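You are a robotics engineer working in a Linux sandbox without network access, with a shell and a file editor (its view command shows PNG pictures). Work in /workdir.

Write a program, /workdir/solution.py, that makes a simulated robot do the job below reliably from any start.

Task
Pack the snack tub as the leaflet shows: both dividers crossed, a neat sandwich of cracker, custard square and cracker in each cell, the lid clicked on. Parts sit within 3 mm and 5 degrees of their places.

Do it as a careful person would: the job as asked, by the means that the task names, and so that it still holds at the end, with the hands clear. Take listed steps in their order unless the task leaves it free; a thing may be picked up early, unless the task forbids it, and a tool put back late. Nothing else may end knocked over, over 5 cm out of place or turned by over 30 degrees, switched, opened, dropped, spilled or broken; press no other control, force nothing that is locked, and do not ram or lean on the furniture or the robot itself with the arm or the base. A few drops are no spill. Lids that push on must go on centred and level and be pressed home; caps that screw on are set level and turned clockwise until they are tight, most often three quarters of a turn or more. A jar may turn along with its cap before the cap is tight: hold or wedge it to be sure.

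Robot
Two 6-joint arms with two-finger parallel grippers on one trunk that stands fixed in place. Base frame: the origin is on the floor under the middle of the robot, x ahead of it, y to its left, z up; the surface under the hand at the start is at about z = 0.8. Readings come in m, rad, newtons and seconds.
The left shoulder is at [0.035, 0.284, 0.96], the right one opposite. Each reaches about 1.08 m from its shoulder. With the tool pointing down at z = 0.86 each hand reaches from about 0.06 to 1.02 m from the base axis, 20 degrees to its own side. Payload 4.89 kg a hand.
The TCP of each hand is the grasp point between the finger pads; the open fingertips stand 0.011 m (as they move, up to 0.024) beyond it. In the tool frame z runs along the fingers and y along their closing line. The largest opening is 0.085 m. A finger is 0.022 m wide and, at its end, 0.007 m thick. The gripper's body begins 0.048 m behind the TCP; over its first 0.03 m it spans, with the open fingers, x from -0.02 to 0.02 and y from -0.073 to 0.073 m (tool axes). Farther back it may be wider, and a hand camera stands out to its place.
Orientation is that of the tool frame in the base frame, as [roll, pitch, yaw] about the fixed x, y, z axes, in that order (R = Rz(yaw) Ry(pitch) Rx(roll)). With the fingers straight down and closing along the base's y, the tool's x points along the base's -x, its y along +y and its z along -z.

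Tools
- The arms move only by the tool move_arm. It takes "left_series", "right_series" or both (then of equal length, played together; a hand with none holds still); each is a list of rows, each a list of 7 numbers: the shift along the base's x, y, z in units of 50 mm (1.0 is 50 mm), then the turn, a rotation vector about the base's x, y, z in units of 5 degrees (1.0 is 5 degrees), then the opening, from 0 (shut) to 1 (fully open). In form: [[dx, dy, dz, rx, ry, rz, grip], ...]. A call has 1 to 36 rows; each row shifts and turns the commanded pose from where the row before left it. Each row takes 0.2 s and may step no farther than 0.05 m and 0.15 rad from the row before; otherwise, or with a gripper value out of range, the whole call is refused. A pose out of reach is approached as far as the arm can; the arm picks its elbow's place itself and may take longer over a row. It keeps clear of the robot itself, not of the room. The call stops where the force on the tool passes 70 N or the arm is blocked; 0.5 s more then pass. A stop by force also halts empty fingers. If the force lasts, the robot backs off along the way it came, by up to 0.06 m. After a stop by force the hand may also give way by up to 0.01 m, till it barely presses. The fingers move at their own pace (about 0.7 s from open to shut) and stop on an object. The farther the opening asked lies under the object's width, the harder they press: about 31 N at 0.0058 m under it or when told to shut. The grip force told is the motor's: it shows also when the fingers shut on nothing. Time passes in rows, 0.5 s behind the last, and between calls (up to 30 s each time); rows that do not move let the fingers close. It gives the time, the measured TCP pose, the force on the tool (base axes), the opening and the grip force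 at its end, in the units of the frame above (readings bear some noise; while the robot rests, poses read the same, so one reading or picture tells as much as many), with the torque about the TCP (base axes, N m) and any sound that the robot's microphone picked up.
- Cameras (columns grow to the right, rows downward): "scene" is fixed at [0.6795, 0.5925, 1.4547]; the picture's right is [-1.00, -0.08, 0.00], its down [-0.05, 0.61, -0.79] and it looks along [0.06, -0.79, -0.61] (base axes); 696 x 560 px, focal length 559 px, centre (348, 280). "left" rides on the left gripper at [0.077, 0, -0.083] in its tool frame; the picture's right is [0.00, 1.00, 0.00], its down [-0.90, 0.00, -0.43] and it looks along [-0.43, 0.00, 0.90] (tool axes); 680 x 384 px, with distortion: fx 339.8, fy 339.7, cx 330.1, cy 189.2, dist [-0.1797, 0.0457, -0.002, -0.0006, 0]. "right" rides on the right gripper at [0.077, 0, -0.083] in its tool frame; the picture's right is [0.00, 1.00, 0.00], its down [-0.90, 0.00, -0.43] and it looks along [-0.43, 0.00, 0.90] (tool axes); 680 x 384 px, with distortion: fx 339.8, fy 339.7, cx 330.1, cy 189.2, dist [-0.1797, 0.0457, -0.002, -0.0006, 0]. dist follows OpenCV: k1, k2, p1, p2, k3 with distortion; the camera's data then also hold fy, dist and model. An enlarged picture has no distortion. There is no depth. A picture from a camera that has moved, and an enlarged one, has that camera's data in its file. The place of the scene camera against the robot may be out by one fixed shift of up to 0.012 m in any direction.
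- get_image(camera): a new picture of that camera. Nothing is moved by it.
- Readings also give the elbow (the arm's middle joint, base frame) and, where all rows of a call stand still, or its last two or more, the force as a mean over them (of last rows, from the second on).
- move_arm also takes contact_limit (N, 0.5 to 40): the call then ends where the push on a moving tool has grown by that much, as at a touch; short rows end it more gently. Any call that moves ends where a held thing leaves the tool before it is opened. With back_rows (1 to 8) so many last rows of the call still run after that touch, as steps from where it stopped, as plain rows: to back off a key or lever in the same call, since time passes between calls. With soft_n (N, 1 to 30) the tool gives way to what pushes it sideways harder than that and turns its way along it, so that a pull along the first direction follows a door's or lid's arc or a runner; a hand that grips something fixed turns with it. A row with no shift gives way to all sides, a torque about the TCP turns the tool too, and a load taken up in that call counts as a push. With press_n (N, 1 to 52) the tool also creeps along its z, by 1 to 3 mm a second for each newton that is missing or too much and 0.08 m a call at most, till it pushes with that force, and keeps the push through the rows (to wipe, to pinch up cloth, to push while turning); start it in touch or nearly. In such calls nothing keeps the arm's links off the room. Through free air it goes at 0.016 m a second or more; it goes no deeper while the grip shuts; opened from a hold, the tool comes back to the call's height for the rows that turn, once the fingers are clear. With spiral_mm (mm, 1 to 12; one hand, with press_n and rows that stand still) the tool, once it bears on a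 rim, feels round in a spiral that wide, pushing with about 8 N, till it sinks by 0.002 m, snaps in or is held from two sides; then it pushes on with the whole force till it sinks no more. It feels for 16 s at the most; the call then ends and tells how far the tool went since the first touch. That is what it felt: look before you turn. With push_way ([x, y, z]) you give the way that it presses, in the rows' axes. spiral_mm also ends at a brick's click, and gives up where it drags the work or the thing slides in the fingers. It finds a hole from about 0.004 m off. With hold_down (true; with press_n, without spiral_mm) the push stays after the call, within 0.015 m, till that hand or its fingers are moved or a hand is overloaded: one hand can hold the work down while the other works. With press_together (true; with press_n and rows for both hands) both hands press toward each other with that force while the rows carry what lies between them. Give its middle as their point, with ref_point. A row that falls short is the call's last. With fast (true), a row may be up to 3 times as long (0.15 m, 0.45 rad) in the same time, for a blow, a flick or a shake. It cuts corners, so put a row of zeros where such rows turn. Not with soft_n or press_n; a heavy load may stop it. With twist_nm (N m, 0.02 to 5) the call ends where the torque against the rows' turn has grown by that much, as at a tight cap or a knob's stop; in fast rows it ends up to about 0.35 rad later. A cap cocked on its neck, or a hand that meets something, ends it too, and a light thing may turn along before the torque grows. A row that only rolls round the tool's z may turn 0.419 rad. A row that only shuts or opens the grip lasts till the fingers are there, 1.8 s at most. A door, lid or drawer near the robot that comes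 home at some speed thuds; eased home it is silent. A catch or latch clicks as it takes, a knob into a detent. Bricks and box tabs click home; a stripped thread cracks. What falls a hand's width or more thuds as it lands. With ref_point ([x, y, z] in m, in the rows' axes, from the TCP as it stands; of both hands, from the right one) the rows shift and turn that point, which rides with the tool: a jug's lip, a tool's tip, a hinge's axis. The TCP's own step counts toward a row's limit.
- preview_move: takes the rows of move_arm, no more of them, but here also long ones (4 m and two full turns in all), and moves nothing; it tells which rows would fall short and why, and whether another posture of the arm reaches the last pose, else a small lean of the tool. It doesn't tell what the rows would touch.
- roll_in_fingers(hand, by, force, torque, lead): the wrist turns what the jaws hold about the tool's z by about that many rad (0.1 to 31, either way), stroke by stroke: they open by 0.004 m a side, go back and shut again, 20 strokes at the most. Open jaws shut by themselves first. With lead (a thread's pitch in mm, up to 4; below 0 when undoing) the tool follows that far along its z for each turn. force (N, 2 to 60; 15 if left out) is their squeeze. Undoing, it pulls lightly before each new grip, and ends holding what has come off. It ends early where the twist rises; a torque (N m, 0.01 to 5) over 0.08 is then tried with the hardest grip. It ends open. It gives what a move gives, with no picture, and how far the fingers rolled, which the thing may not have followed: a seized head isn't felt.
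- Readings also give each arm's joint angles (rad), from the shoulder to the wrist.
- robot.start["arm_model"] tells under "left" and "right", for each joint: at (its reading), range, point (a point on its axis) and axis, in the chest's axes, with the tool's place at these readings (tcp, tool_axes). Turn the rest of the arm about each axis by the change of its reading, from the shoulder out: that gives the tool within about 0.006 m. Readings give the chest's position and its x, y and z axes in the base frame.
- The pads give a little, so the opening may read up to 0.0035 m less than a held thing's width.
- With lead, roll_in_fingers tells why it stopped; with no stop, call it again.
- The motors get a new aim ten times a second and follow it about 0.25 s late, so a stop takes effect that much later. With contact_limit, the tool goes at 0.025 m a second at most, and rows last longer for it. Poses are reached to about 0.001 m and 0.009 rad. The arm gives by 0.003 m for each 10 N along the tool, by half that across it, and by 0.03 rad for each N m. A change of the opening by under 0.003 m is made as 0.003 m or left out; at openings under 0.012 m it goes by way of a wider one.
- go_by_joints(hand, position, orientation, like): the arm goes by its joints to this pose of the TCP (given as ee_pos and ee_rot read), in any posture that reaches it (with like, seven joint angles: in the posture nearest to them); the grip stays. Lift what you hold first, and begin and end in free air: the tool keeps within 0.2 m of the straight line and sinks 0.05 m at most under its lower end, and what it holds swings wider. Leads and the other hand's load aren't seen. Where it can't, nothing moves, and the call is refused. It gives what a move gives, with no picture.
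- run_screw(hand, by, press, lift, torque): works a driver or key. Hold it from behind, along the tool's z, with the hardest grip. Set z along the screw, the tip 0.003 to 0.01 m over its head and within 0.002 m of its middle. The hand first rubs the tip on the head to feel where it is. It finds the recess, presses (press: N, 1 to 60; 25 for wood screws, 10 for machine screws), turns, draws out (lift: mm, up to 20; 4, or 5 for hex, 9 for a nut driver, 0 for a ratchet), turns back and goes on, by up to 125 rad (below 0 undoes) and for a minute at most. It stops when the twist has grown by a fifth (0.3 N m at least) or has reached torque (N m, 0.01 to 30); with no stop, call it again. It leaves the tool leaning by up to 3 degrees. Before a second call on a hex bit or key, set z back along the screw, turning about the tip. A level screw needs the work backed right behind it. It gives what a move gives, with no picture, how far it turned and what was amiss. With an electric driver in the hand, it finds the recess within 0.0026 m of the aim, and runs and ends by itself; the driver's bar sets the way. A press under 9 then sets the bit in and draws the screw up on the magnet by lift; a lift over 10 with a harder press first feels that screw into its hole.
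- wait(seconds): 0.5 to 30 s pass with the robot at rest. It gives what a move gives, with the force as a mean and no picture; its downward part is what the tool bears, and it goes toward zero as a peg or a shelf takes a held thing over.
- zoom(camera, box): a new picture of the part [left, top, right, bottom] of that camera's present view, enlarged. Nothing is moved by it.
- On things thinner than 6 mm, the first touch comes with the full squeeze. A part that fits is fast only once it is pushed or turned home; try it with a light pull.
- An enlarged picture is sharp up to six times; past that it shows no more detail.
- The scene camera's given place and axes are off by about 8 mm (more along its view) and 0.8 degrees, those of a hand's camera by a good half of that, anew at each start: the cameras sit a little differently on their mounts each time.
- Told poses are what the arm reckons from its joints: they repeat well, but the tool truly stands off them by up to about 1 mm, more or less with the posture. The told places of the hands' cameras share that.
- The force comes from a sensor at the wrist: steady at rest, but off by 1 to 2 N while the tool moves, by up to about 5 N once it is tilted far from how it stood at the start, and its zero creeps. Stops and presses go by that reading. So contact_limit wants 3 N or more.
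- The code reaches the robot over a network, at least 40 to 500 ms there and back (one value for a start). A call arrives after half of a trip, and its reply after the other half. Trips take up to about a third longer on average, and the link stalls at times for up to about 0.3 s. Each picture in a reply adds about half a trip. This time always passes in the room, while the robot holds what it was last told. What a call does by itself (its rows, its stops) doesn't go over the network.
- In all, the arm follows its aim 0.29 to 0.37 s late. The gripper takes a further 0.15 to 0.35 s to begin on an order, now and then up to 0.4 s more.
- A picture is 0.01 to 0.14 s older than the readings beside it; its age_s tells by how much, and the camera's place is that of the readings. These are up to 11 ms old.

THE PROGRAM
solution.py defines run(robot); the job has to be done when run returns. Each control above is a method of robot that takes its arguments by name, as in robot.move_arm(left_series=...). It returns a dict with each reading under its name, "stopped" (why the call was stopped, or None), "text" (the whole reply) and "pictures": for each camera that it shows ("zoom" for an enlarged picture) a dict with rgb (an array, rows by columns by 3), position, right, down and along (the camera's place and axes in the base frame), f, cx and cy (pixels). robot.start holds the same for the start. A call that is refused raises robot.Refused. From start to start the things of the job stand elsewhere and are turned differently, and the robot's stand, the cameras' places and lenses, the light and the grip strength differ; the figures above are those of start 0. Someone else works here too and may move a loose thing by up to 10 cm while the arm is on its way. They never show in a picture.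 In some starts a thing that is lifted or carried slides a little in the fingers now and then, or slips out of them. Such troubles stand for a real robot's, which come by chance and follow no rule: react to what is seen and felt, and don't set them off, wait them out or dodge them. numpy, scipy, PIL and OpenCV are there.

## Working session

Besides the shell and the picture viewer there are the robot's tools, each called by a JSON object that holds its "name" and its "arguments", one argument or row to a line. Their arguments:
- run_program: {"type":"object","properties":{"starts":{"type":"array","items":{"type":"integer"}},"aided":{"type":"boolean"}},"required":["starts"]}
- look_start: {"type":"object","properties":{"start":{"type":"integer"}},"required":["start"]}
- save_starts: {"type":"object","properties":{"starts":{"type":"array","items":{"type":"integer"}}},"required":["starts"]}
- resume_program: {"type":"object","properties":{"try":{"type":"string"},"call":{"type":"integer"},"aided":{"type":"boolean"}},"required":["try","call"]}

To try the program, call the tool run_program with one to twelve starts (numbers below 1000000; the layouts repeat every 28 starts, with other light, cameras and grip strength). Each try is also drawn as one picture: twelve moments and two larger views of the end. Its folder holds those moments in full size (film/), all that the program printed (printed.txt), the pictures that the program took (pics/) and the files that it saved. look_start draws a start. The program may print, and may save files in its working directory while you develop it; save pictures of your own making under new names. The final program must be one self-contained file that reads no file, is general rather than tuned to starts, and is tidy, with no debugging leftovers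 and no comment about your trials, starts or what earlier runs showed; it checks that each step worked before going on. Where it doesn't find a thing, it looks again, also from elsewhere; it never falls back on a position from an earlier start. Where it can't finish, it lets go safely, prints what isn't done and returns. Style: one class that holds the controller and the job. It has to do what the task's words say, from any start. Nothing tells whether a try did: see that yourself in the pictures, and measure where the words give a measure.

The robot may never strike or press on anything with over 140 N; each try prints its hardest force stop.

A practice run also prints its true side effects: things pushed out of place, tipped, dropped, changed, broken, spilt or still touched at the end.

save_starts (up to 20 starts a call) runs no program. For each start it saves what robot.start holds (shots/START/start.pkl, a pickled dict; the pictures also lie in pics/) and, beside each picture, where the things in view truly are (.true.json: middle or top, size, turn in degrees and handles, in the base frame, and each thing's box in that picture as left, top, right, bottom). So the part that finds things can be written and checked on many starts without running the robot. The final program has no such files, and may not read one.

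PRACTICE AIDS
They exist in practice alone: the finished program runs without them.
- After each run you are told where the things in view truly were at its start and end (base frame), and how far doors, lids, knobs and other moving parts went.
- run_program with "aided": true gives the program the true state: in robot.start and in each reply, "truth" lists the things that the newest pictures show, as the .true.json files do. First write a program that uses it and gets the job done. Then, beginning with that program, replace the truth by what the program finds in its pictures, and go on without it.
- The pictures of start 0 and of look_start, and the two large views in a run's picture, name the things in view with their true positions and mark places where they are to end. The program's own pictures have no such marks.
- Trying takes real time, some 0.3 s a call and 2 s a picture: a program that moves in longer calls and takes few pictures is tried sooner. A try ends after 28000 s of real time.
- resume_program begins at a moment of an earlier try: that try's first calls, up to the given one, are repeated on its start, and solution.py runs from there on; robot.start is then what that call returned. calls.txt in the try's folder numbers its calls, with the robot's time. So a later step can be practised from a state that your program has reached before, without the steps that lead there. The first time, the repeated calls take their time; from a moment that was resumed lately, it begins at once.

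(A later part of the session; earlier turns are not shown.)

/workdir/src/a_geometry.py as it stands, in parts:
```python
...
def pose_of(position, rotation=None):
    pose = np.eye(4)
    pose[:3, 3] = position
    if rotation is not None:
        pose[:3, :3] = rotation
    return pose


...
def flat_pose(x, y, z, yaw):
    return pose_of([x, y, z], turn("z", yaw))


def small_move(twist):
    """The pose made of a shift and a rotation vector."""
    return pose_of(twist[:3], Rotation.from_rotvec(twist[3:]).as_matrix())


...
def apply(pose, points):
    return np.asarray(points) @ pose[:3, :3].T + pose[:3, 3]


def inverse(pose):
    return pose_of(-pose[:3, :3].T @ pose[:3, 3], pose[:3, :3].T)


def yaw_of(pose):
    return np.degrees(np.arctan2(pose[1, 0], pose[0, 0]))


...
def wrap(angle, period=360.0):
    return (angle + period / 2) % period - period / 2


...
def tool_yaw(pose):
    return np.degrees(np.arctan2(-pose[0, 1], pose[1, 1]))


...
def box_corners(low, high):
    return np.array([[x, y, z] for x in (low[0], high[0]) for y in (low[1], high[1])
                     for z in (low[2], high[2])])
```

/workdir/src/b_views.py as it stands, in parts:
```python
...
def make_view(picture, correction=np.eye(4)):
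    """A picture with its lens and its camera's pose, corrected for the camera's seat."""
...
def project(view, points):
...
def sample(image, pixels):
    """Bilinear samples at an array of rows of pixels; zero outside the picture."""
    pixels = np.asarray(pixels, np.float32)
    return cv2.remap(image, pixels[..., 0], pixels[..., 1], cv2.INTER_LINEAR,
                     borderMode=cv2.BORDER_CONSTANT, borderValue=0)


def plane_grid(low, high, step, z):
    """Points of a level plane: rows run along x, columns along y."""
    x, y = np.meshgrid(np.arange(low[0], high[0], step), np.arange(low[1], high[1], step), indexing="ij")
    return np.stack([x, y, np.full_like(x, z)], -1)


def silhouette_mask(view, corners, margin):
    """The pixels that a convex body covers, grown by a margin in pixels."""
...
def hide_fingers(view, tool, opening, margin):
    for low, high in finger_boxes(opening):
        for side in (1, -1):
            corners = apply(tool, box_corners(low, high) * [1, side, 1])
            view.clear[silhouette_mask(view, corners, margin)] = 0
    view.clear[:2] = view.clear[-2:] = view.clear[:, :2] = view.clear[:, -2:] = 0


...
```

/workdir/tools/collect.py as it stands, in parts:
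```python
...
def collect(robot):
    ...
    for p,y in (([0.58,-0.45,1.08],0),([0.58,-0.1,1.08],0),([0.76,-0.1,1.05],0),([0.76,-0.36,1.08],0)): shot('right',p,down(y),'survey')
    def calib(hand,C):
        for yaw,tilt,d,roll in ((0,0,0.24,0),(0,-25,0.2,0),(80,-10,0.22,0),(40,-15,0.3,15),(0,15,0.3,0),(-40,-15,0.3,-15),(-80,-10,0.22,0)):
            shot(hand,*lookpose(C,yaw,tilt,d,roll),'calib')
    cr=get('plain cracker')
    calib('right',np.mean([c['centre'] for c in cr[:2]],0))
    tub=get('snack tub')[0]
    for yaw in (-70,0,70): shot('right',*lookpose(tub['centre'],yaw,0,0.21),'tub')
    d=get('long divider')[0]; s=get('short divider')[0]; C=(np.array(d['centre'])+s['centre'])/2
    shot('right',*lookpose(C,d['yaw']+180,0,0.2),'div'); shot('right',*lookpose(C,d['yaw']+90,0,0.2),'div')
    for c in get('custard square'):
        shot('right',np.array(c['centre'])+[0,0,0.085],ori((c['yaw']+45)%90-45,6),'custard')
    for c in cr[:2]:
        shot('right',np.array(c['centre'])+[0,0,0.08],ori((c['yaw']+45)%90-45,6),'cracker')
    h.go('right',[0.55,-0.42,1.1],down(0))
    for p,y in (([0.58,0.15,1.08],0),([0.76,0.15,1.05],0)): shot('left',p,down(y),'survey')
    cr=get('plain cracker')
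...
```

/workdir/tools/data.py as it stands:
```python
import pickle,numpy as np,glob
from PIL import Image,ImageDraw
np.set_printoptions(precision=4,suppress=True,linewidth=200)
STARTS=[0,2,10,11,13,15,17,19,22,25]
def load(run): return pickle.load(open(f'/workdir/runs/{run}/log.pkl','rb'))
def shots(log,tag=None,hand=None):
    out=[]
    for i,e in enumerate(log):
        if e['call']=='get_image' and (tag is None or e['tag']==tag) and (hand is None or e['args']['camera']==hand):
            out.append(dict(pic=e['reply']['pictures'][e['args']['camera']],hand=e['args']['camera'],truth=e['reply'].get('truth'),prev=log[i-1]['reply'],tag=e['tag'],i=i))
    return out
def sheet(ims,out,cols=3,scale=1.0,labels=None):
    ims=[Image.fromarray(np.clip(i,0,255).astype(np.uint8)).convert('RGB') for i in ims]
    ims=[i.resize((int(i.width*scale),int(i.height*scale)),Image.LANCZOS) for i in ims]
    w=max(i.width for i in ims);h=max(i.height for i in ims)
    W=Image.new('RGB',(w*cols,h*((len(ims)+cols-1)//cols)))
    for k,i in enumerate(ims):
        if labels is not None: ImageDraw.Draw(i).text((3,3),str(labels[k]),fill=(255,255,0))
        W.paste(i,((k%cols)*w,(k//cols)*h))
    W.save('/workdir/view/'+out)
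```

```bash
cd /workdir; cat >> tools/data.py <<'E'
def libs(*names):
    import os
    return ''.join(open(f).read() for f in sorted(glob.glob('/workdir/src/*.py')) if os.path.basename(f)[0] in names)
E
cat > tools/t_col.py <<'E'
import sys,time; sys.path.insert(0,'tools')
from data import *
exec(libs('a','b'))
seats=pickle.load(open('view/seats.pkl','rb'))
a=np.arctan2(0.4303,0.9027)
MOUNT=pose_of([0.077,0,-0.083],np.array([[0,1,0],[-np.cos(a),0,-np.sin(a)],[-np.sin(a),0,np.cos(a)]]).T)
def f(c):
    c=np.log(c+2); r=np.percentile(c[:,0]-c[:,1],[5,50,95]); b=np.percentile(c[:,1]-c[:,2],[5,50,95]); return '%3d %5.2f(%.2f) %5.2f(%.2f)'%(np.exp(np.median(c[:,1])),r[1],r[2]-r[0],b[1],b[2]-b[0])
print('columns: G, log R/G (spread), log G/B (spread) for table | tub | lid | cracker | custard | divider')
D=[]
for s in STARTS:
    L=load(f'007_start{s}'); C={}
    for x in shots(L,None,'right'):
        v=make_view(x['pic'],seats[s,'right']); hide_fingers(v,v.told@inverse(MOUNT),0.085,6)
        e=x['prev']; Te=pose_of(e['right_ee_pos'],Rotation.from_euler('xyz',e['right_ee_rot']).as_matrix())
        Tc=v.told@inverse(MOUNT); D.append([s,*(Tc[:3,3]-Te[:3,3])*1e3,*Rotation.from_matrix(Tc[:3,:3]@Te[:3,:3].T).as_rotvec()*1e3,tool_yaw(Tc)])
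        for t in x['truth']:
            if 'trivet' in t['name'] or 'board' in t['name']: continue
            T=flat_pose(*t['centre'],t['yaw']); sz=np.array(t['size'])
            g=np.random.uniform(-.35,.35,(200,3))*sz; g[:,2]=sz[2]/2
            if t['name']=='snack tub':
                q=g.copy(); q[:,2]=-0.023; q[:,1]=np.sign(q[:,1])*0.1; q=apply(T,q); q=q[q[:,0]<T[0,3]]; px=project(v,q)[None]
                ok=sample(v.clear,px)[0]>.99; C.setdefault('table',[]).append(sample(v.rgb,px)[0][ok])
            if 'divider' in t['name']: g[:,1]=0
            px=project(v,apply(T,g))[None]; ok=sample(v.clear,px)[0]>.99
            C.setdefault(t['name'],[]).append(sample(v.rgb,px)[0][ok])
    print('%2d'%s,' | '.join(f(np.concatenate(C[n])) for n in ('table','snack tub','snack tub lid','plain cracker','custard square','long divider')))
D=np.array(D)
for s in STARTS[:5]: print(s,D[D[:,0]==s,1:7].mean(0).round(1),D[D[:,0]==s,1:7].std(0).round(1))
for lo,hi in((-100,-50),(-20,20),(50,100)): m=(D[:,7]>lo)&(D[:,7]<hi); print(lo,hi,D[m,1:7].mean(0).round(1))
E
python3 tools/t_col.py
```

```text
columns: G, log R/G (spread), log G/B (spread) for table | tub | lid | cracker | custard | divider
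 0 157  0.11(0.06)  0.18(0.25) | 134  0.02(0.04) -0.04(0.05) | 128 -0.45(0.51)  0.33(0.32) | 169  0.20(0.10)  0.51(0.23) | 196  0.06(0.07)  0.42(0.36) | 196  0.05(0.06)  0.07(0.08)
 2 167  0.10(0.02)  0.16(0.02) | 145  0.02(0.04) -0.04(0.06) | 127 -0.45(0.65)  0.34(0.34) | 172  0.19(0.10)  0.50(0.22) | 196  0.06(0.05)  0.41(0.33) | 218  0.03(0.04)  0.05(0.06)
10 151  0.10(0.03)  0.17(0.03) | 133  0.00(0.05) -0.04(0.06) | 121 -0.46(0.66)  0.33(0.34) | 163  0.19(0.11)  0.53(0.25) | 193  0.05(0.04)  0.43(0.29) | 203  0.03(0.08)  0.06(0.10)
11 168  0.07(0.02)  0.10(0.03) | 151 -0.03(0.03) -0.11(0.04) | 127 -0.57(0.44)  0.30(0.23) | 167  0.17(0.11)  0.44(0.23) | 197  0.04(0.05)  0.35(0.30) | 214  0.01(0.08)  0.02(0.10)
13 164  0.08(0.02)  0.17(0.03) | 140 -0.01(0.04) -0.03(0.05) | 134 -0.55(0.38)  0.38(0.22) | 174  0.17(0.11)  0.51(0.25) | 193  0.04(0.03)  0.43(0.26) | 157  0.06(0.12)  0.15(0.17)
15 130  0.12(0.15)  0.26(0.46) | 127  0.02(0.05)  0.02(0.06) | 105 -0.52(0.50)  0.44(0.30) | 147  0.21(0.12)  0.62(0.26) | 188  0.06(0.08)  0.48(0.56) | 190  0.03(0.05)  0.10(0.08)
17 149  0.10(0.02)  0.17(0.03) | 134 -0.00(0.04) -0.03(0.06) | 119 -0.55(0.49)  0.39(0.30) | 159  0.19(0.11)  0.53(0.25) | 185  0.04(0.04)  0.42(0.29) | 217  0.00(0.05)  0.05(0.06)
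19 155  0.08(0.09)  0.16(0.20) | 134 -0.01(0.03) -0.03(0.04) | 123 -0.55(0.43)  0.39(0.24) | 167  0.18(0.11)  0.53(0.25) | 200  0.04(0.04)  0.43(0.30) | 210  0.01(0.05)  0.06(0.07)
22 131  0.12(0.07)  0.23(0.07) | 108  0.03(0.04)  0.00(0.05) | 104 -0.50(0.42)  0.41(0.25) | 139  0.22(0.12)  0.61(0.27) | 159  0.07(0.05)  0.50(0.38) | 155  0.07(0.11)  0.12(0.14)
25 130  0.14(0.10)  0.26(0.26) | 107  0.05(0.04)  0.04(0.05) | 108 -0.42(0.52)  0.42(0.33) | 141  0.24(0.11)  0.64(0.26) | 163  0.09(0.04)  0.54(0.40) | 171  0.06(0.08)  0.13(0.11)
0 [ 0.7  0.2 -0.5  1.   0.3 -0.4] [0.3 0.2 0.2 1.5 1.4 1.1]
2 [ 0.3  0.6 -0.5 -0.4  0.2  0.6] [0.2 0.2 0.2 0.9 0.7 0.7]
10 [ 0.5  0.3 -0.7 -0.   2.  -0.5] [0.3 0.2 0.2 0.8 0.9 1. ]
11 [ 0.4 -0.1 -0.5 -0.9  1.4 -1. ] [0.2 0.3 0.2 1.1 1.4 0.8]
13 [-0.6  0.  -0.7  1.   1.4 -0.7] [0.2 0.2 0.2 1.2 1.7 1. ]
-100 -50 [ 0.1  0.1 -0.7  0.4 -0.7  0.2]
-20 20 [ 0.2  0.2 -0.6  0.4  0.6 -0.2]
50 100 [ 0.1  0.3 -0.6  0.1 -0.  -0.6]
```

```bash
cd /workdir; cat > src/c_fit.py <<'E'


# ---------------------------------------------------------------- parts and their looks

def part(name, size, corner, bevel, hue, spread, cue):
    """A box with rounded corners. hue: log(R/G), log(G/B) against the table's colour;
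    cue: weights of R, G, B that rise from its surroundings into the part."""
    return SimpleNamespace(name=name, size=np.array(size), corner=corner, bevel=bevel,
                           hue=np.array(hue), spread=np.array(spread), cue=np.array(cue, np.float32),
                           period=90.0 if size[0] == size[1] else 180.0)


TUB = part("tub", (0.197, 0.147, 0.046), 0.009, 0.0008, (-0.095, -0.22), (0.05, 0.075), (-0.25, -0.75, 1))
LID = part("lid", (0.205, 0.155, 0.012), 0.013, 0.001, (-0.60, 0.17), (0.32, 0.20), (-0.7, 1, -0.3))
CRACKER = part("cracker", (0.061, 0.061, 0.0056), 0.005, 0.0005, (0.09, 0.37), (0.065, 0.16), (0.3, 0.9, -1))
CUSTARD = part("custard square", (0.057, 0.057, 0.011), 0.004, 0.001, (-0.05, 0.27), (0.045, 0.16), (-0.5, 1.2, -0.6))
LONG = part("long divider", (0.190, 0.003, 0.030), 0.0, 0.0, (-0.07, -0.11), (0.05, 0.06), (-0.8, 0, 1.1))
SHORT = part("short divider", (0.139, 0.003, 0.030), 0.0, 0.0, (-0.07, -0.11), (0.05, 0.06), (-0.8, 0, 1.1))
STAND = part("divider stand", (0.120, 0.092, 0.016), 0.0, 0.0, (0.20, 0.24), (0.09, 0.13), (1, -0.3, -0.7))
BOARD = part("board", (0.170, 0.130, 0.008), 0.0, 0.0, (-0.70, -0.60), (0.40, 0.25), (-0.7, -0.3, 1))
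TABLE = part("table", (1.0, 1.0, 0.0), 0.0, 0.0, (0.0, 0.01), (0.045, 0.075), (0, 0, 0))


def hues(rgb):
    logs = np.log(np.maximum(rgb, 0) + 3.0)
    return np.stack([logs[..., 0] - logs[..., 1], logs[..., 1] - logs[..., 2]], -1)


def table_colour(views):
    """The commonest beige in the views, with green as 1: it serves as the white point."""
    pixels = np.concatenate([cv2.blur(v.rgb, (5, 5))[::4, ::4][v.clear[::4, ::4] > 0] for v in views])
    found = hues(pixels[(pixels[:, 1] > 80) & (pixels.max(1) < 240)])
    centre = np.array([0.10, 0.18])
    for width in (0.08, 0.06, 0.04, 0.03, 0.03, 0.03):
        weights = np.exp(-0.5 * (((found - centre) / [0.6 * width, width]) ** 2).sum(1)) + 1e-12
        centre = weights @ found / weights.sum()
    return np.array([np.exp(centre[0]), 1.0, np.exp(-centre[1])], np.float32)


def likeness(view, kind):
    """How well each pixel's colour matches the part, from 0 to 1."""
    if kind.name not in view.cues:
        smooth = cv2.GaussianBlur(view.rgb, (0, 0), 1.0)
        off = (((hues(smooth) - kind.hue) / kind.spread) ** 2).sum(2)
        lit = np.clip((smooth.max(2) - 30) / 20, 0, 1)
        view.cues[kind.name] = (lit / (1 + off ** 3)).astype(np.float32)
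    return view.cues[kind.name]


def footprint(kind, pose, margin=0.0):
    """The corners of the part's outline on the table."""
    half = kind.size[:2] / 2 + margin
    return apply(pose, [[half[0] * a, half[1] * b, 0] for a, b in ((1, 1), (-1, 1), (-1, -1), (1, -1))])[:, :2]


def hide_part(view, kind, pose, margin=3):
    view.clear[silhouette_mask(view, apply(pose, box_corners(-kind.size / 2, kind.size / 2)), margin)] = 0


def rectangle_kernel(half, yaw, step, radius):
    x, y = np.mgrid[-radius:radius + 1, -radius:radius + 1] * step
    c, s = np.cos(np.radians(yaw)), np.sin(np.radians(yaw))
    inside = np.minimum(half[0] - abs(c * x + s * y), half[1] - abs(c * y - s * x))
    return np.clip(inside / step + 0.5, 0, 1).astype(np.float32)


def propose(view, kind, z, low, high, least=0.45):
    """Level poses at height z where a patch of the part's colour has the part's outline."""
    step = 0.002 if kind.size[0] < 0.1 else 0.004
    grid = plane_grid(low, high, step, z)
    pixels = project(view, grid)
    seen = sample(view.clear, pixels) * (apply(inverse(view.pose), grid)[..., 2] > 0.02)
    seen = seen.astype(np.float32)
    like = sample(likeness(view, kind), pixels) * seen
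    half, rim = kind.size[:2] / 2, 4 * step
    radius = int(np.linalg.norm(half + rim) / step) + 1
    best, best_yaw = np.zeros(seen.shape, np.float32), np.zeros(seen.shape)

    def mean(image, kernel):
        return cv2.filter2D(image, -1, kernel / kernel.sum(), borderType=cv2.BORDER_CONSTANT)

    for yaw in np.arange(0.0, kind.period, 5.0):
        body = rectangle_kernel(half, yaw, step, radius)
        ring = rectangle_kernel(half + rim, yaw, step, radius) - body
        body_seen, ring_seen = mean(seen, body), mean(seen, ring)
        score = mean(like, body) / (body_seen + 1e-3) - mean(like, ring) / (ring_seen + 1e-3)
        score *= np.clip((np.minimum(body_seen, ring_seen) - 0.4) / 0.35, 0, 1) * (0.8 + 0.2 * body_seen)
        best_yaw[score > best] = yaw
        best = np.maximum(best, score)
    found = []
    while best.max() > least:
        i, j = np.unravel_index(best.argmax(), best.shape)
        found.append((float(best[i, j]), flat_pose(*grid[i, j], best_yaw[i, j])))
        cv2.circle(best, (int(j), int(i)), int(1.6 * min(half) / step), 0, -1)
    return found


# ---------------------------------------------------------------- fitting outlines

def outline(view, kind, pose):
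    """Points on the part's contour as the camera sees it: place, direction, outward normal, side."""
    eye = apply(inverse(pose), view.pose[:3, 3])
    half = kind.size / 2 - kind.bevel
    rows = []
    for side, (axis, sign) in enumerate(((0, 1), (0, -1), (1, 1), (1, -1))):
        other = 1 - axis
        span = max(kind.size[other] / 2 - kind.corner - 0.002, 0.0)
        faces_eye = sign * eye[axis] > half[axis]
        count = int(np.clip(2 * span / 0.003, 1, 40))
        for offset in np.linspace(-span, span, count) if count > 1 else [0.0]:
            point, way, out = np.zeros(3), np.zeros(3), np.zeros(3)
            point[axis], point[other], point[2] = sign * half[axis], offset, -half[2] if faces_eye else half[2]
            way[other], out[axis], out[2] = 1, sign, -1 if faces_eye else 1
            rows.append((*point, *way, *out, side, faces_eye))
    rows = np.array(rows)
    points, ways, outs = apply(pose, rows[:, :3]), rows[:, 3:6] @ pose[:3, :3].T, rows[:, 6:9] @ pose[:3, :3].T
    normals = np.cross(points - view.pose[:3, 3], ways)
    normals *= (np.sign((normals * outs).sum(1)) / np.linalg.norm(normals, axis=1))[:, None]
    return SimpleNamespace(points=points + kind.bevel * normals, ways=ways, normals=normals,
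                           side=rows[:, 9].astype(int), foot=rows[:, 10] > 0)


def edge_profiles(view, kind, edges, offsets):
    """For each contour point, how steeply the part's cue falls at each outward offset."""
    width = 0.001 if kind.corner else 0.0008
    spots = edges.points[:, None] + offsets[None, :, None] * edges.normals[:, None]
    pixels = [project(view, spots + slide * edges.ways[:, None]) for slide in (-width, 0, width)]
    colours = np.mean([sample(view.rgb, p) for p in pixels], 0)
    clear = np.min([sample(view.clear, p) for p in pixels], 0) > 0.99
    step = offsets[1] - offsets[0]
    pixel = step / np.median(np.linalg.norm(np.diff(pixels[1], axis=1), axis=2)).clip(1e-3)
    sigma = max(1.1 * pixel / step, 0.8)
    cue = cv2.GaussianBlur(colours @ kind.cue, (2 * int(3 * sigma) + 1, 1), sigma, borderType=cv2.BORDER_REPLICATE)
    light = np.median(view.rgb[::8, ::8, 1]) + 20
    fall = -np.gradient(cue, axis=1) * sigma * 2.5 / light
    clear = cv2.erode(clear.astype(np.uint8), np.ones((1, 2 * int(2 * sigma) + 1))) > 0
    return fall * clear, clear, pixel


def search_pose(views, kind, pose, shift, swing):
    """Slides and turns the outline over the pictures to where most of it lies on edges."""
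    step = max(shift / 12, 0.0005)
    lever = np.linalg.norm(kind.size[:2]) / 2
    extent = 1.5 * shift + np.radians(swing) * lever + 0.003
    offsets = np.arange(-extent, extent, step / 2)
    slides = np.arange(-shift, shift + 1e-9, step)
    turns = np.radians(np.linspace(-swing, swing, 2 * int(np.radians(swing) * lever / step / 1.5) + 1)) if swing else [0]
    trials = np.stack(np.meshgrid(slides, slides, turns, indexing="ij"), -1).reshape(-1, 3)
    score = np.zeros(len(trials))
    for view in views:
        edges = outline(view, kind, pose)
        fall, clear, _ = edge_profiles(view, kind, edges, offsets)
        fall = np.tanh(np.maximum(fall, 0) / 0.12) + 0.15 * ~clear
        sides = np.bincount(edges.side)[edges.side]
        swung = (np.cross(pose[:3, 2], edges.points - pose[:3, 3]) * edges.normals).sum(1)
        rates = np.column_stack([edges.normals @ pose[:3, :2], swung])
        for row, rate, weight in zip(fall, rates, np.sqrt(sides.max() / sides)):
            score += weight * np.interp(trials @ rate, offsets, row)
    x, y, angle = trials[score.argmax()]
    return pose @ flat_pose(x, y, 0, np.degrees(angle))


def find_edges(view, kind, pose, window):
    """The contour points with the offset and the trust of the edge found near each."""
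    edges = outline(view, kind, pose)
    offsets = np.arange(-window - 0.003, window + 0.003, 0.0002)
    fall, clear, pixel = edge_profiles(view, kind, edges, offsets)
    window = max(window, 1.5 * pixel)
    index = (fall * np.exp(-0.5 * (offsets / window) ** 2))[:, 1:-1].argmax(1) + 1
    rows = np.arange(len(fall))
    for _ in range(4):
        index = np.clip(index + np.sign(fall[rows, index + 1] - fall[rows, index - 1]).astype(int)
                        * (fall[rows, index] < np.maximum(fall[rows, index + 1], fall[rows, index - 1])),
                        1, len(offsets) - 2)
    before, peak, after = fall[rows, index - 1], fall[rows, index], fall[rows, index + 1]
    edges.offset = offsets[index] + 0.0001 * (before - after) / np.minimum(before - 2 * peak + after, -1e-9)
    edges.visible = clear[:, abs(offsets) < 0.0008].all(1)
    found = edges.visible & (peak > 0.02) & (peak >= np.maximum(before, after)) & (before * after > 0)
    edges.offset[~found] = 0
    edges.found, edges.pixel = found, pixel
    edges.trust = found * np.clip(peak / 0.08, 0, 1) * np.where(edges.foot, 0.5, 1.0) / max(0.4 * pixel, 0.0002)
    return edges


LEVEL = np.array([0.02, 0.02, 1e-6, 1e-6, 1e-6, 0.3])
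RAISED = np.array([0.02, 0.02, 0.01, 1e-6, 1e-6, 0.3])
FREE = np.array([0.02, 0.02, 0.01, 0.2, 0.2, 0.3])


def fit_pose(views, kind, pose, freedom, shift=0.0, swing=0.0):
    """Fits the part's outline to the pictures. freedom: how far the pose may be expected to
    be off along and about the part's own axes. shift and swing widen the search."""
    prior = pose
    if shift:
        pose = search_pose(views, kind, pose, shift, swing)
    loose = freedom[3:5].max() > 0.05 or freedom[2] > 0.003
    for window in ((0.003, 0.002) if loose else ()) + (0.0015, 0.001, 0.0007):
        found = [find_edges(view, kind, pose, window) for view in views]
        points, normals, offsets, trust = (np.concatenate([getattr(e, key) for e in found])
                                           for key in ("points", "normals", "offset", "trust"))
        pixel = np.concatenate([np.full(len(e.points), e.pixel) for e in found])
        local, facing = apply(inverse(pose), points), normals @ pose[:3, :3]
        rates = np.hstack([facing, np.cross(local, facing)])
        drift = inverse(prior) @ pose
        drift = np.concatenate([drift[:3, 3], Rotation.from_matrix(drift[:3, :3]).as_rotvec()])
        twist = np.zeros(6)
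        for scale in (2.0, 1.0, 0.6, 0.4):
            miss = (offsets - rates @ twist) / np.maximum(scale * window, 0.6 * pixel)
            weights = 0.25 * trust ** 2 / (1 + miss ** 2) ** 2
            normal = rates.T @ (rates * weights[:, None]) + np.diag(freedom ** -2.0)
            twist = np.linalg.solve(normal, rates.T @ (weights * offsets) - drift / freedom ** 2)
        pose = pose @ small_move(twist)
    miss = offsets - rates @ twist
    visible, hit = (np.concatenate([getattr(e, key) for e in found]) for key in ("visible", "found"))
    agree = hit & (abs(miss) < np.maximum(0.0007, pixel))
    return SimpleNamespace(pose=pose, seen=visible.mean(), support=agree.sum() / max(visible.sum(), 1),
                           doubt=np.sqrt(np.diag(np.linalg.inv(normal))), found=found, miss=miss, agree=agree)
E
cat >> tools/data.py <<'E'
def prep(G,L,seats,s,tag=None,hand=None):
    a=np.arctan2(0.4303,0.9027)
    MOUNT=G['pose_of']([0.077,0,-0.083],np.array([[0,1,0],[-np.cos(a),0,-np.sin(a)],[-np.sin(a),0,np.cos(a)]]).T)
    out=[]
    for h in ('right','left'):
        S=shots(L,None,h); V=[]
        for x in S:
            v=G['make_view'](x['pic'],seats[s,h]); v.tool=v.told@G['inverse'](MOUNT); G['hide_fingers'](v,v.tool,0.085,5); v.tag=x['tag']; v.truth=x['truth']; v.hand=h; V.append(v)
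        w=G['table_colour']([v for v in V if v.tag=='survey'])
        for v in V: v.rgb/=w
        out+=V
    return [v for v in out if tag in (None,v.tag) and hand in (None,v.hand)]
def draw(G,view,fits,scale=1,box=None):
    import cv2
    im=np.clip(view.rgb,0,255)*(0.7+0.3*view.clear[...,None]); im=cv2.resize(im.astype(np.uint8),None,fx=scale,fy=scale,interpolation=cv2.INTER_CUBIC)
    for kind,pose in fits:
        e=G['find_edges'](view,kind,pose,0.0007)
        for p,q,f,vis,o in zip(G['project'](view,e.points),G['project'](view,e.points+e.normals*e.offset[:,None]),e.found,e.visible,e.offset):
            c=tuple(((p+.5)*scale-.5).round().astype(int).tolist())
            cv2.circle(im,c,1,(255,0,0) if f and abs(o)<max(0.0007,e.pixel) else (0,0,255) if vis else (0,0,0),-1)
    if box is not None: im=im[int(box[1]*scale):int(box[3]*scale),int(box[0]*scale):int(box[2]*scale)]
    return im
E
cat > tools/t_like.py <<'E'
import sys,time; sys.path.insert(0,'tools')
from data import *
exec(libs('a','b','c')); G=globals()
seats=pickle.load(open('view/seats.pkl','rb'))
ims=[]
for s in (10,11,13,25):
    V=prep(G,load(f'007_start{s}'),seats,s,'survey')
    for v in (V[0],V[2],V[3]):
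        im=np.zeros(v.rgb.shape)
        for k,c in ((TUB,(0,255,255)),(LID,(0,255,0)),(CRACKER,(255,128,0)),(CUSTARD,(255,255,0)),(LONG,(255,255,255)),(STAND,(200,0,0)),(BOARD,(0,0,255)),(TABLE,(70,70,70))):
            im+=likeness(v,k)[...,None]*c
        ims.append(im*v.clear[...,None])
sheet(ims,'a.png',3,0.8)
E
python3 tools/t_like.py
```

```text
(no output)
```

View /workdir/view/a.png

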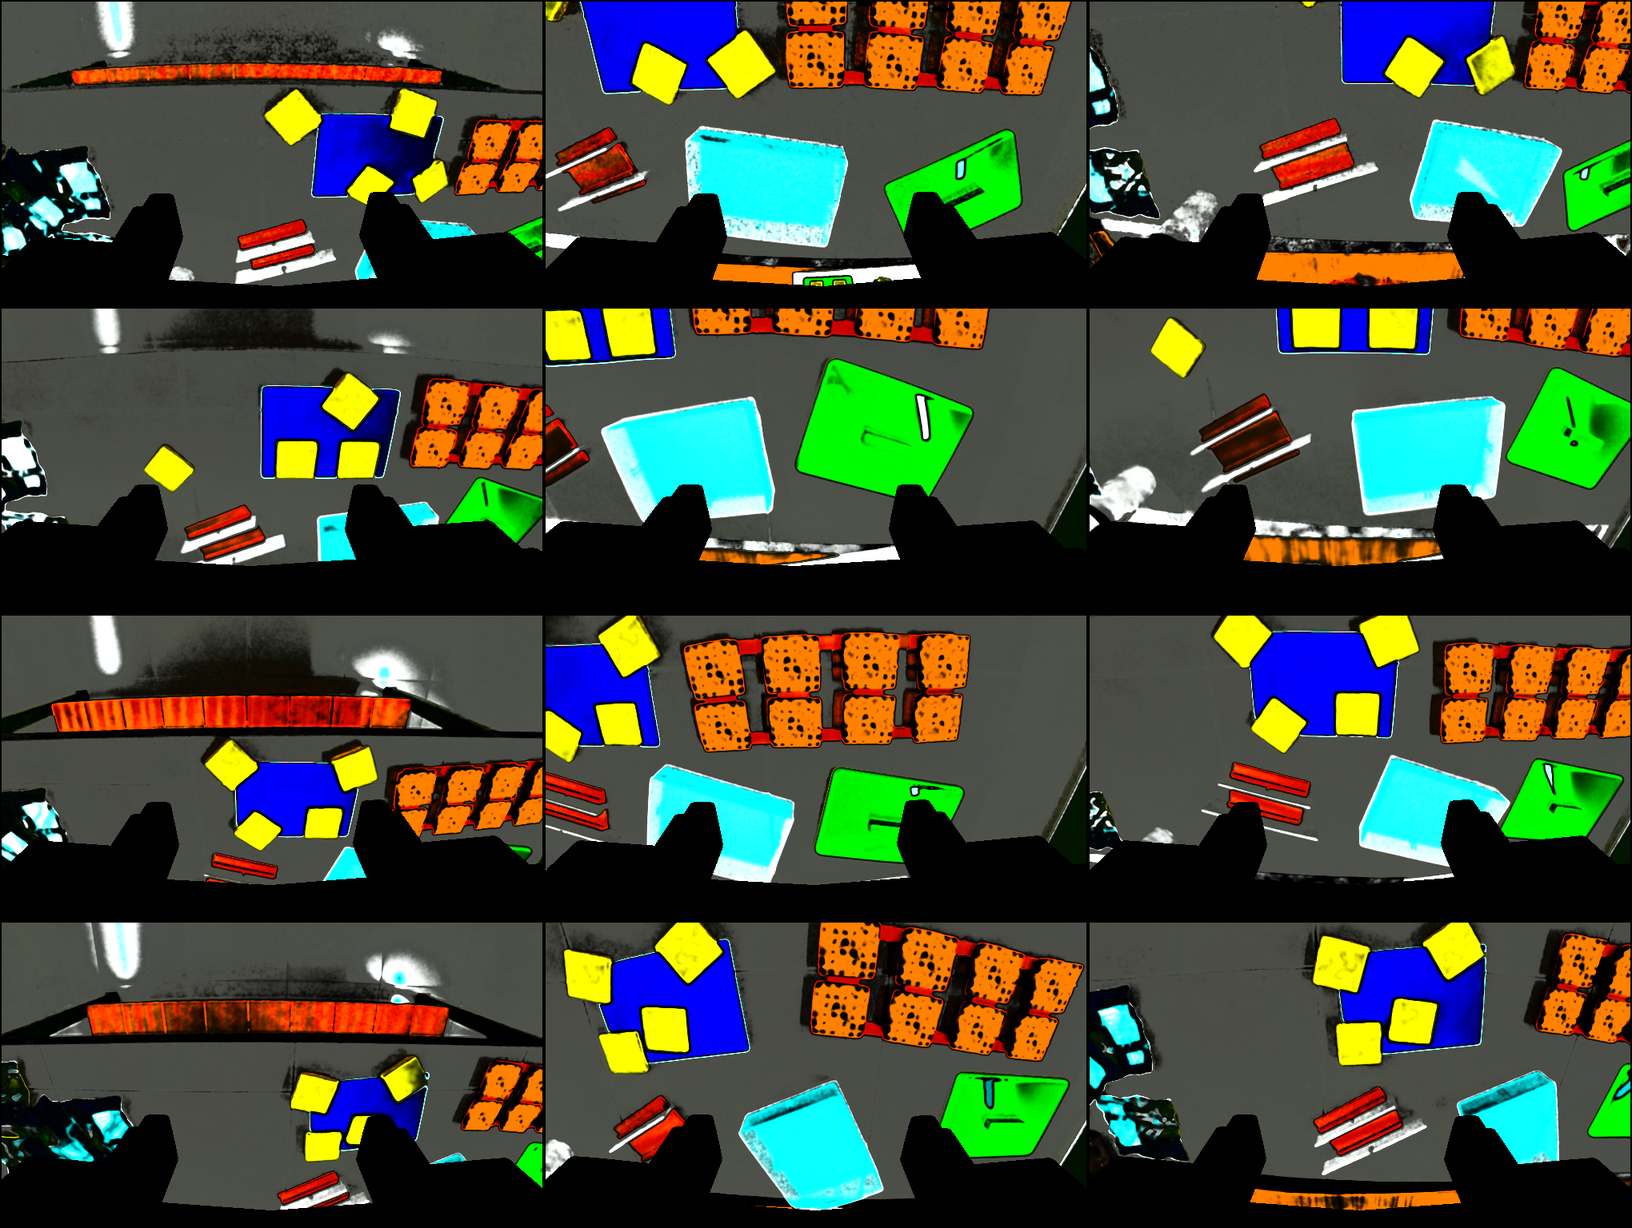

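```bash
cd /workdir; cat > tools/t_fit.py <<'E'
import sys,time; sys.path.insert(0,'tools')
from data import *
exec(libs('a','b','c')); G=globals()
seats=pickle.load(open('view/seats.pkl','rb'))
NAME={'snack tub':TUB,'snack tub lid':LID,'plain cracker':CRACKER,'custard square':CUSTARD,'long divider':LONG,'short divider':SHORT}
def tpose(t):
    k=NAME[t['name']]; c=list(t['centre'])
    if k is LID: c[2]=0.8+k.size[2]/2
    return flat_pose(*c,t['yaw'])
def err(k,p,t): return np.array([*(p[:3,3]-t[:3,3])*1e3,wrap(yaw_of(p)-yaw_of(t),k.period)])
def sides(r):
    side=np.concatenate([e.side for e in r.found]); foot=np.concatenate([e.foot for e in r.found])
    f=lambda m:np.median(r.miss[m&r.agree])*1e3 if (m&r.agree).sum()>3 else np.nan
    return np.array([f((side<2)&~foot),f((side>=2)&~foot),f(foot)])
if __name__=='__main__':
  ims=[]; rng=np.random.default_rng(0)
  for s in STARTS:
    L=load(f'007_start{s}'); V=prep(G,L,seats,s)
    tub=[t for t in L[0]['things'] if t['name']=='snack tub'][0]; T=tpose(tub)
    W=[v for v in V if v.tag=='tub']
    t0=time.time(); r=fit_pose(W,TUB,T@flat_pose(0.005,-0.004,0,3),RAISED,0.012,6); t1=time.time()
    print(s,'tub',err(TUB,r.pose,T).round(1),'sup %.2f'%r.support,sides(r).round(2),'single:',*[err(TUB,fit_pose([v],TUB,r.pose,LEVEL).pose,r.pose)[[0,1,3]].round(2) for v in W],'%.2fs'%(t1-t0))
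    if s in(2,15,25): ims+=[draw(G,v,[(TUB,r.pose)]) for v in W]
    v=[v for v in V if v.tag=='lid'][0]; T=tpose([t for t in v.truth if t['name']=='snack tub lid'][0])
    r=fit_pose([v],LID,T@flat_pose(0.005,-0.004,0,3),RAISED,0.012,6); print('   lid',err(LID,r.pose,T).round(1),'sup %.2f'%r.support,sides(r).round(2))
    if s in(2,15,25): ims+=[draw(G,v,[(LID,r.pose)])]
  sheet(ims,'a.png',3,0.9)
E
python3 tools/t_fit.py
```

```text
0 tub [ 1.  -0.4 -2.   0.1] sup 0.99 [ 0.01 -0.11 -0.39] single: [-0.06 -0.39  0.06] [ 0.14  0.09 -0.06] [0.16 0.09 0.08] 0.08s
   lid [ 0.6 -0.1 -2.9 -0.5] sup 1.00 [ 0.05 -0.02   nan]
2 tub [ 0.7  0.9 -0.2  0.3] sup 0.71 [-0.01 -0.01 -0.36] single: [-0.04 -0.02 -0.01] [0.09 0.01 0.04] [-0.04  0.61  0.1 ] 0.08s
   lid [ 1.7 -1.3 -2.5 -0.1] sup 1.00 [ 0.1  -0.29   nan]
10 tub [-0.  -0.  -1.7  0.1] sup 0.96 [-0.07 -0.13 -0.3 ] single: [ 0.06 -0.36  0.09] [ 0.03 -0.02 -0.02] [-0.16  0.31 -0.07] 0.08s
   lid [-0.3 -1.3 -4.8 -0.2] sup 0.99 [ 0.09 -0.28   nan]
11 tub [ 0.5 -0.4 -0.9 -0.4] sup 0.91 [-0.1   0.01 -0.44] single: [-0.04 -0.3   0.11] [-0.36 -0.12 -0.2 ] [ 0.44  0.3  -0.01] 0.08s
   lid [-0.3 -2.4 -4.3  0.3] sup 1.00 [ 0.01 -0.01   nan]
13 tub [-0.6  1.  -3.7  0.3] sup 0.70 [-0.17  0.03   nan] single: [-0.35 -1.65  0.09] [ 0.08 -0.12  0.05] [-0.16  0.26 -0.03] 0.08s
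   lid [ 0.4 -1.2 -1.9 -0.4] sup 1.00 [ 0.1  -0.09   nan]
15 tub [ 1.  -0.7 -1.  -0. ] sup 0.98 [-0.01 -0.14 -0.31] single: [ 0.09 -0.27 -0.01] [ 0.31 -0.01  0.05] [-0.11  0.17  0.09] 0.08s
   lid [ 0.2 -2.5 -3.4  0. ] sup 0.85 [-0.01 -0.     nan]
17 tub [ 0.8  0.3 -0.4 -0.2] sup 1.00 [ 0.09 -0.07  0.19] single: [ 0.05  0.08 -0.02] [-0.18 -0.07 -0.  ] [ 0.04  0.   -0.03] 0.08s
   lid [ 0.2 -0.2 -1.8 -0.7] sup 0.99 [ 0.08 -0.1    nan]
19 tub [ 0.2  0.8 -1.9  0.3] sup 0.81 [-0.   -0.03 -0.6 ] single: [ 0.22 -0.66  0.1 ] [0.02 0.15 0.07] [-0.26 -0.06 -0.06] 0.08s
   lid [ 0.3 -0.5 -3.3  0.6] sup 0.81 [ 0.04 -0.04   nan]
22 tub [-0.8  1.  -1.6  0.3] sup 0.80 [ 0.01 -0.08 -0.5 ] single: [ 0.06 -0.12 -0.03] [ 0.51 -0.28  0.01] [0.37 0.62 0.03] 0.08s
   lid [ 1.7  0.7  0.2 -0.9] sup 1.00 [0.03 0.01  nan]
25 tub [ 0.1  0.2 -1.6 -0.3] sup 0.87 [-0.13  0.05 -0.3 ] single: [ 0.08 -0.26  0.1 ] [0.67 0.33 0.02] [ 0.18  0.23 -0.22] 0.08s
   lid [ 1.3 -1.1 -4.9 -0. ] sup 1.00 [ 0.13 -0.22   nan]
```

View /workdir/view/a.png

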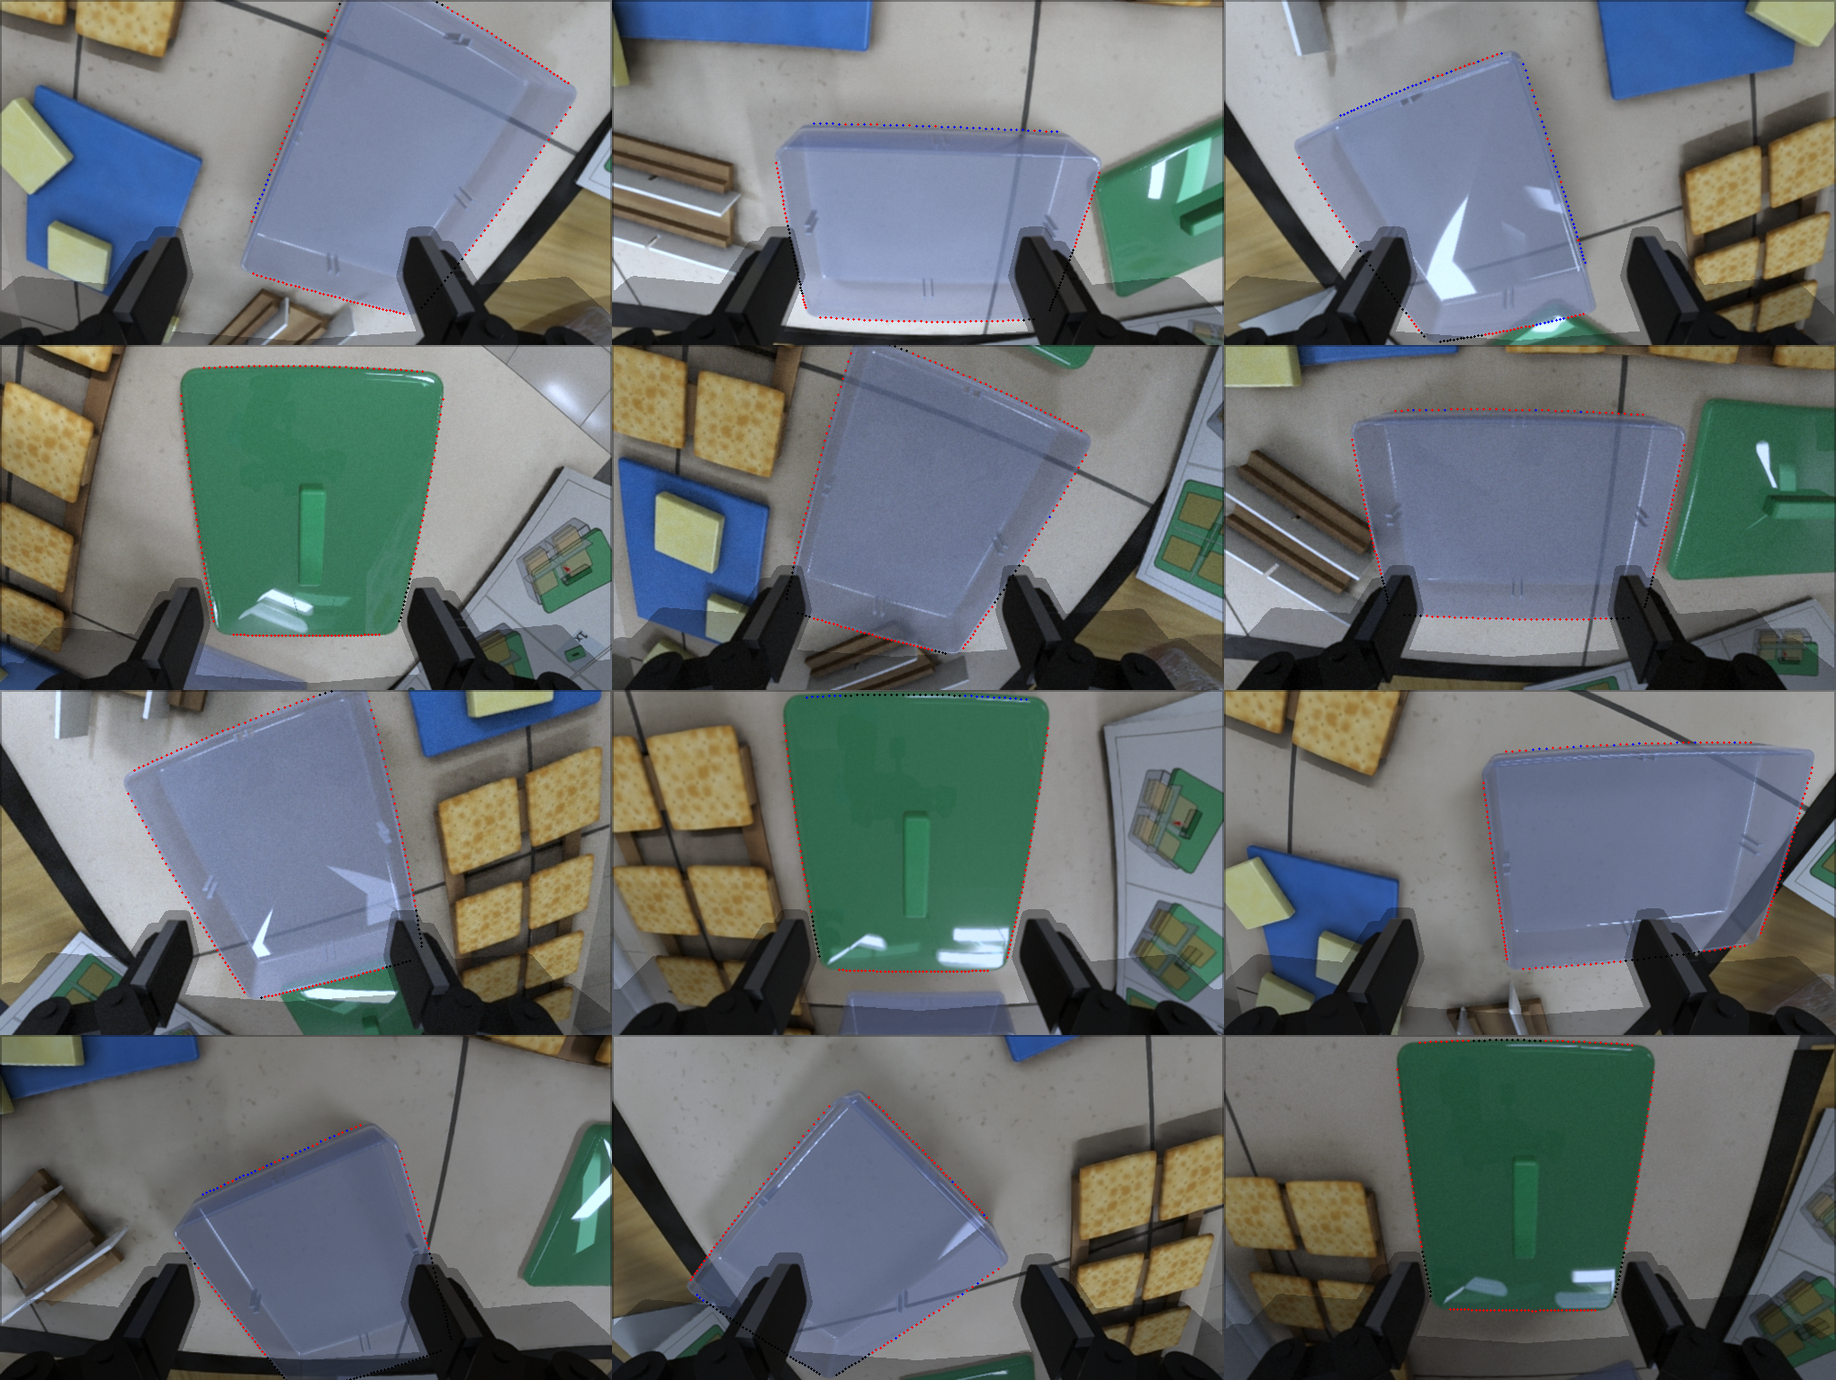

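```bash
cd /workdir; python3 - <<'E'
import re
p='src/c_fit.py'; s=open(p).read()
s=s.replace('''    """A box with rounded corners. hue: log(R/G), log(G/B) against the table's colour;
    cue: weights of R, G, B that rise from its surroundings into the part."""''','''    """A box with rounded corners and edges (bevel: top, foot). hue: log(R/G), log(G/B) against
    the table's colour; cue: weights of R, G, B that rise from its surroundings into the part."""''')
s=s.replace('0.009, 0.0008,','0.009, (0.0008, 0.003),').replace('0.013, 0.001,','0.013, (0.003, 0.0005),').replace('0.005, 0.0005,','0.005, (0.0005, 0.0005),').replace('0.004, 0.001,','0.004, (0.001, 0.001),').replace('0.0, 0.0, (','0.0, (0, 0), (')
s=s.replace('''    half = kind.size / 2 - kind.bevel
    rows = []''','''    rows = []''')
s=s.replace('''        faces_eye = sign * eye[axis] > half[axis]
''','''        faces_eye = bool(sign * eye[axis] > kind.size[axis] / 2)
        half = kind.size / 2 - kind.bevel[faces_eye]
''')
s=s.replace("rows.append((*point, *way, *out, side, faces_eye))","rows.append((*point, *way, *out, side, faces_eye, kind.bevel[faces_eye]))")
s=s.replace("points + kind.bevel * normals","points + rows[:, 11:] * normals")
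open(p,'w').write(s)
E
cat > tools/t_shape.py <<'E'
import sys; sys.path.insert(0,'tools')
from t_fit import *
ZC={0:(.8180,.8195),2:(.8194,.8195),10:(.8183,.8190),11:(.8182,.8187),13:(.8175,.8191),15:(.8184,.8194),17:(.8189,.8198),19:(.8176,.8188),22:(.8182,.8205),25:(.8182,.8200)}
data={s:prep(G,load(f'007_start{s}'),seats,s) for s in STARTS}
def regress(name,kind,tags,hand,zc):
    A=[];B=[]
    for s in STARTS:
        V=[v for v in data[s] if v.tag in tags and v.hand==hand]; dz=ZC[s][hand=='left']-0.8194
        for t in [t for t in V[-1].truth if t['name']==name and t['tilt']==0]:
            T=tpose(t); T[2,3]=zc(t)+dz
            r=fit_pose(V,kind,T,LEVEL,0.003,1)
            n=np.concatenate([e.normals for e in r.found])@r.pose[:3,:3]; P=apply(inverse(r.pose),np.concatenate([e.points for e in r.found]))
            side=np.concatenate([e.side for e in r.found]); foot=np.concatenate([e.foot for e in r.found]); px=np.concatenate([np.full(len(e.side),e.pixel) for e in r.found])
            h=np.linalg.norm(n[:,:2],axis=1); vz=abs(n[:,2]); ok=r.agree
            if ok.sum()<40: continue
            J=np.column_stack([h*(side<2)/2,h*(side>=2)/2,vz*~foot,(1-h-vz)*~foot,(1-h-vz)*foot])[ok]/px[ok,None]; b=r.miss[ok]/px[ok]
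            N=np.column_stack([n[:,:2],np.cross(P,n)[:,2]])[ok]/px[ok,None]; Q=np.eye(len(N))-N@np.linalg.pinv(N)
            A.append(Q@J);B.append(Q@b)
    A=np.vstack(A);B=np.concatenate(B); x=np.linalg.lstsq(A,B,rcond=None)[0]
    print(name,'d(len,wid,top,bevel,footbevel) mm',(x*1e3).round(2),'+-',(np.sqrt(np.diag(np.linalg.inv(A.T@A)))*0.3e3*3).round(2),'rms px',B.std().round(3),(B-A@x).std().round(3))
    x=np.linalg.lstsq(A[:,[0,1,3,4]],B,rcond=None)[0]; print('   top fixed',(x*1e3).round(2),(B-A[:,[0,1,3,4]]@x).std().round(3))
regress('snack tub',TUB,('tub',),'right',lambda t:0.823)
regress('snack tub lid',LID,('lid','survey','calib'),'left',lambda t:0.8+LID.size[2]/2)
regress('plain cracker',CRACKER,('cracker','calib'),'right',lambda t:0.8166)
regress('custard square',CUSTARD,('custard','calib'),'right',lambda t:0.8135 if t['centre'][2]>0.81 else 0.8055)
E
python3 tools/t_shape.py
```

```text
snack tub d(len,wid,top,bevel,footbevel) mm [-0.35 -0.36  0.76  0.97  0.93] +- [0.06 0.07 0.18 0.32 0.33] rms px 0.415 0.389
   top fixed [-0.45 -0.5  -0.32  0.31] 0.394
snack tub lid d(len,wid,top,bevel,footbevel) mm [-0.07  0.    0.1   1.18  0.71] +- [0.08 0.1  0.17 0.33 0.12] rms px 0.429 0.404
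   top fixed [-0.09 -0.01  1.01  0.68] 0.404
plain cracker d(len,wid,top,bevel,footbevel) mm [ 0.16 -0.28  0.67  1.67  1.53] +- [0.03 0.03 0.09 0.16 0.08] rms px 0.402 0.346
   top fixed [ 0.06 -0.37  0.6   1.25] 0.349
custard square d(len,wid,top,bevel,footbevel) mm [-0.21 -0.25 -0.62 -1.06  0.61] +- [0.04 0.04 0.14 0.24 0.06] rms px 0.486 0.471
   top fixed [-0.11 -0.15 -0.    0.75] 0.473
```

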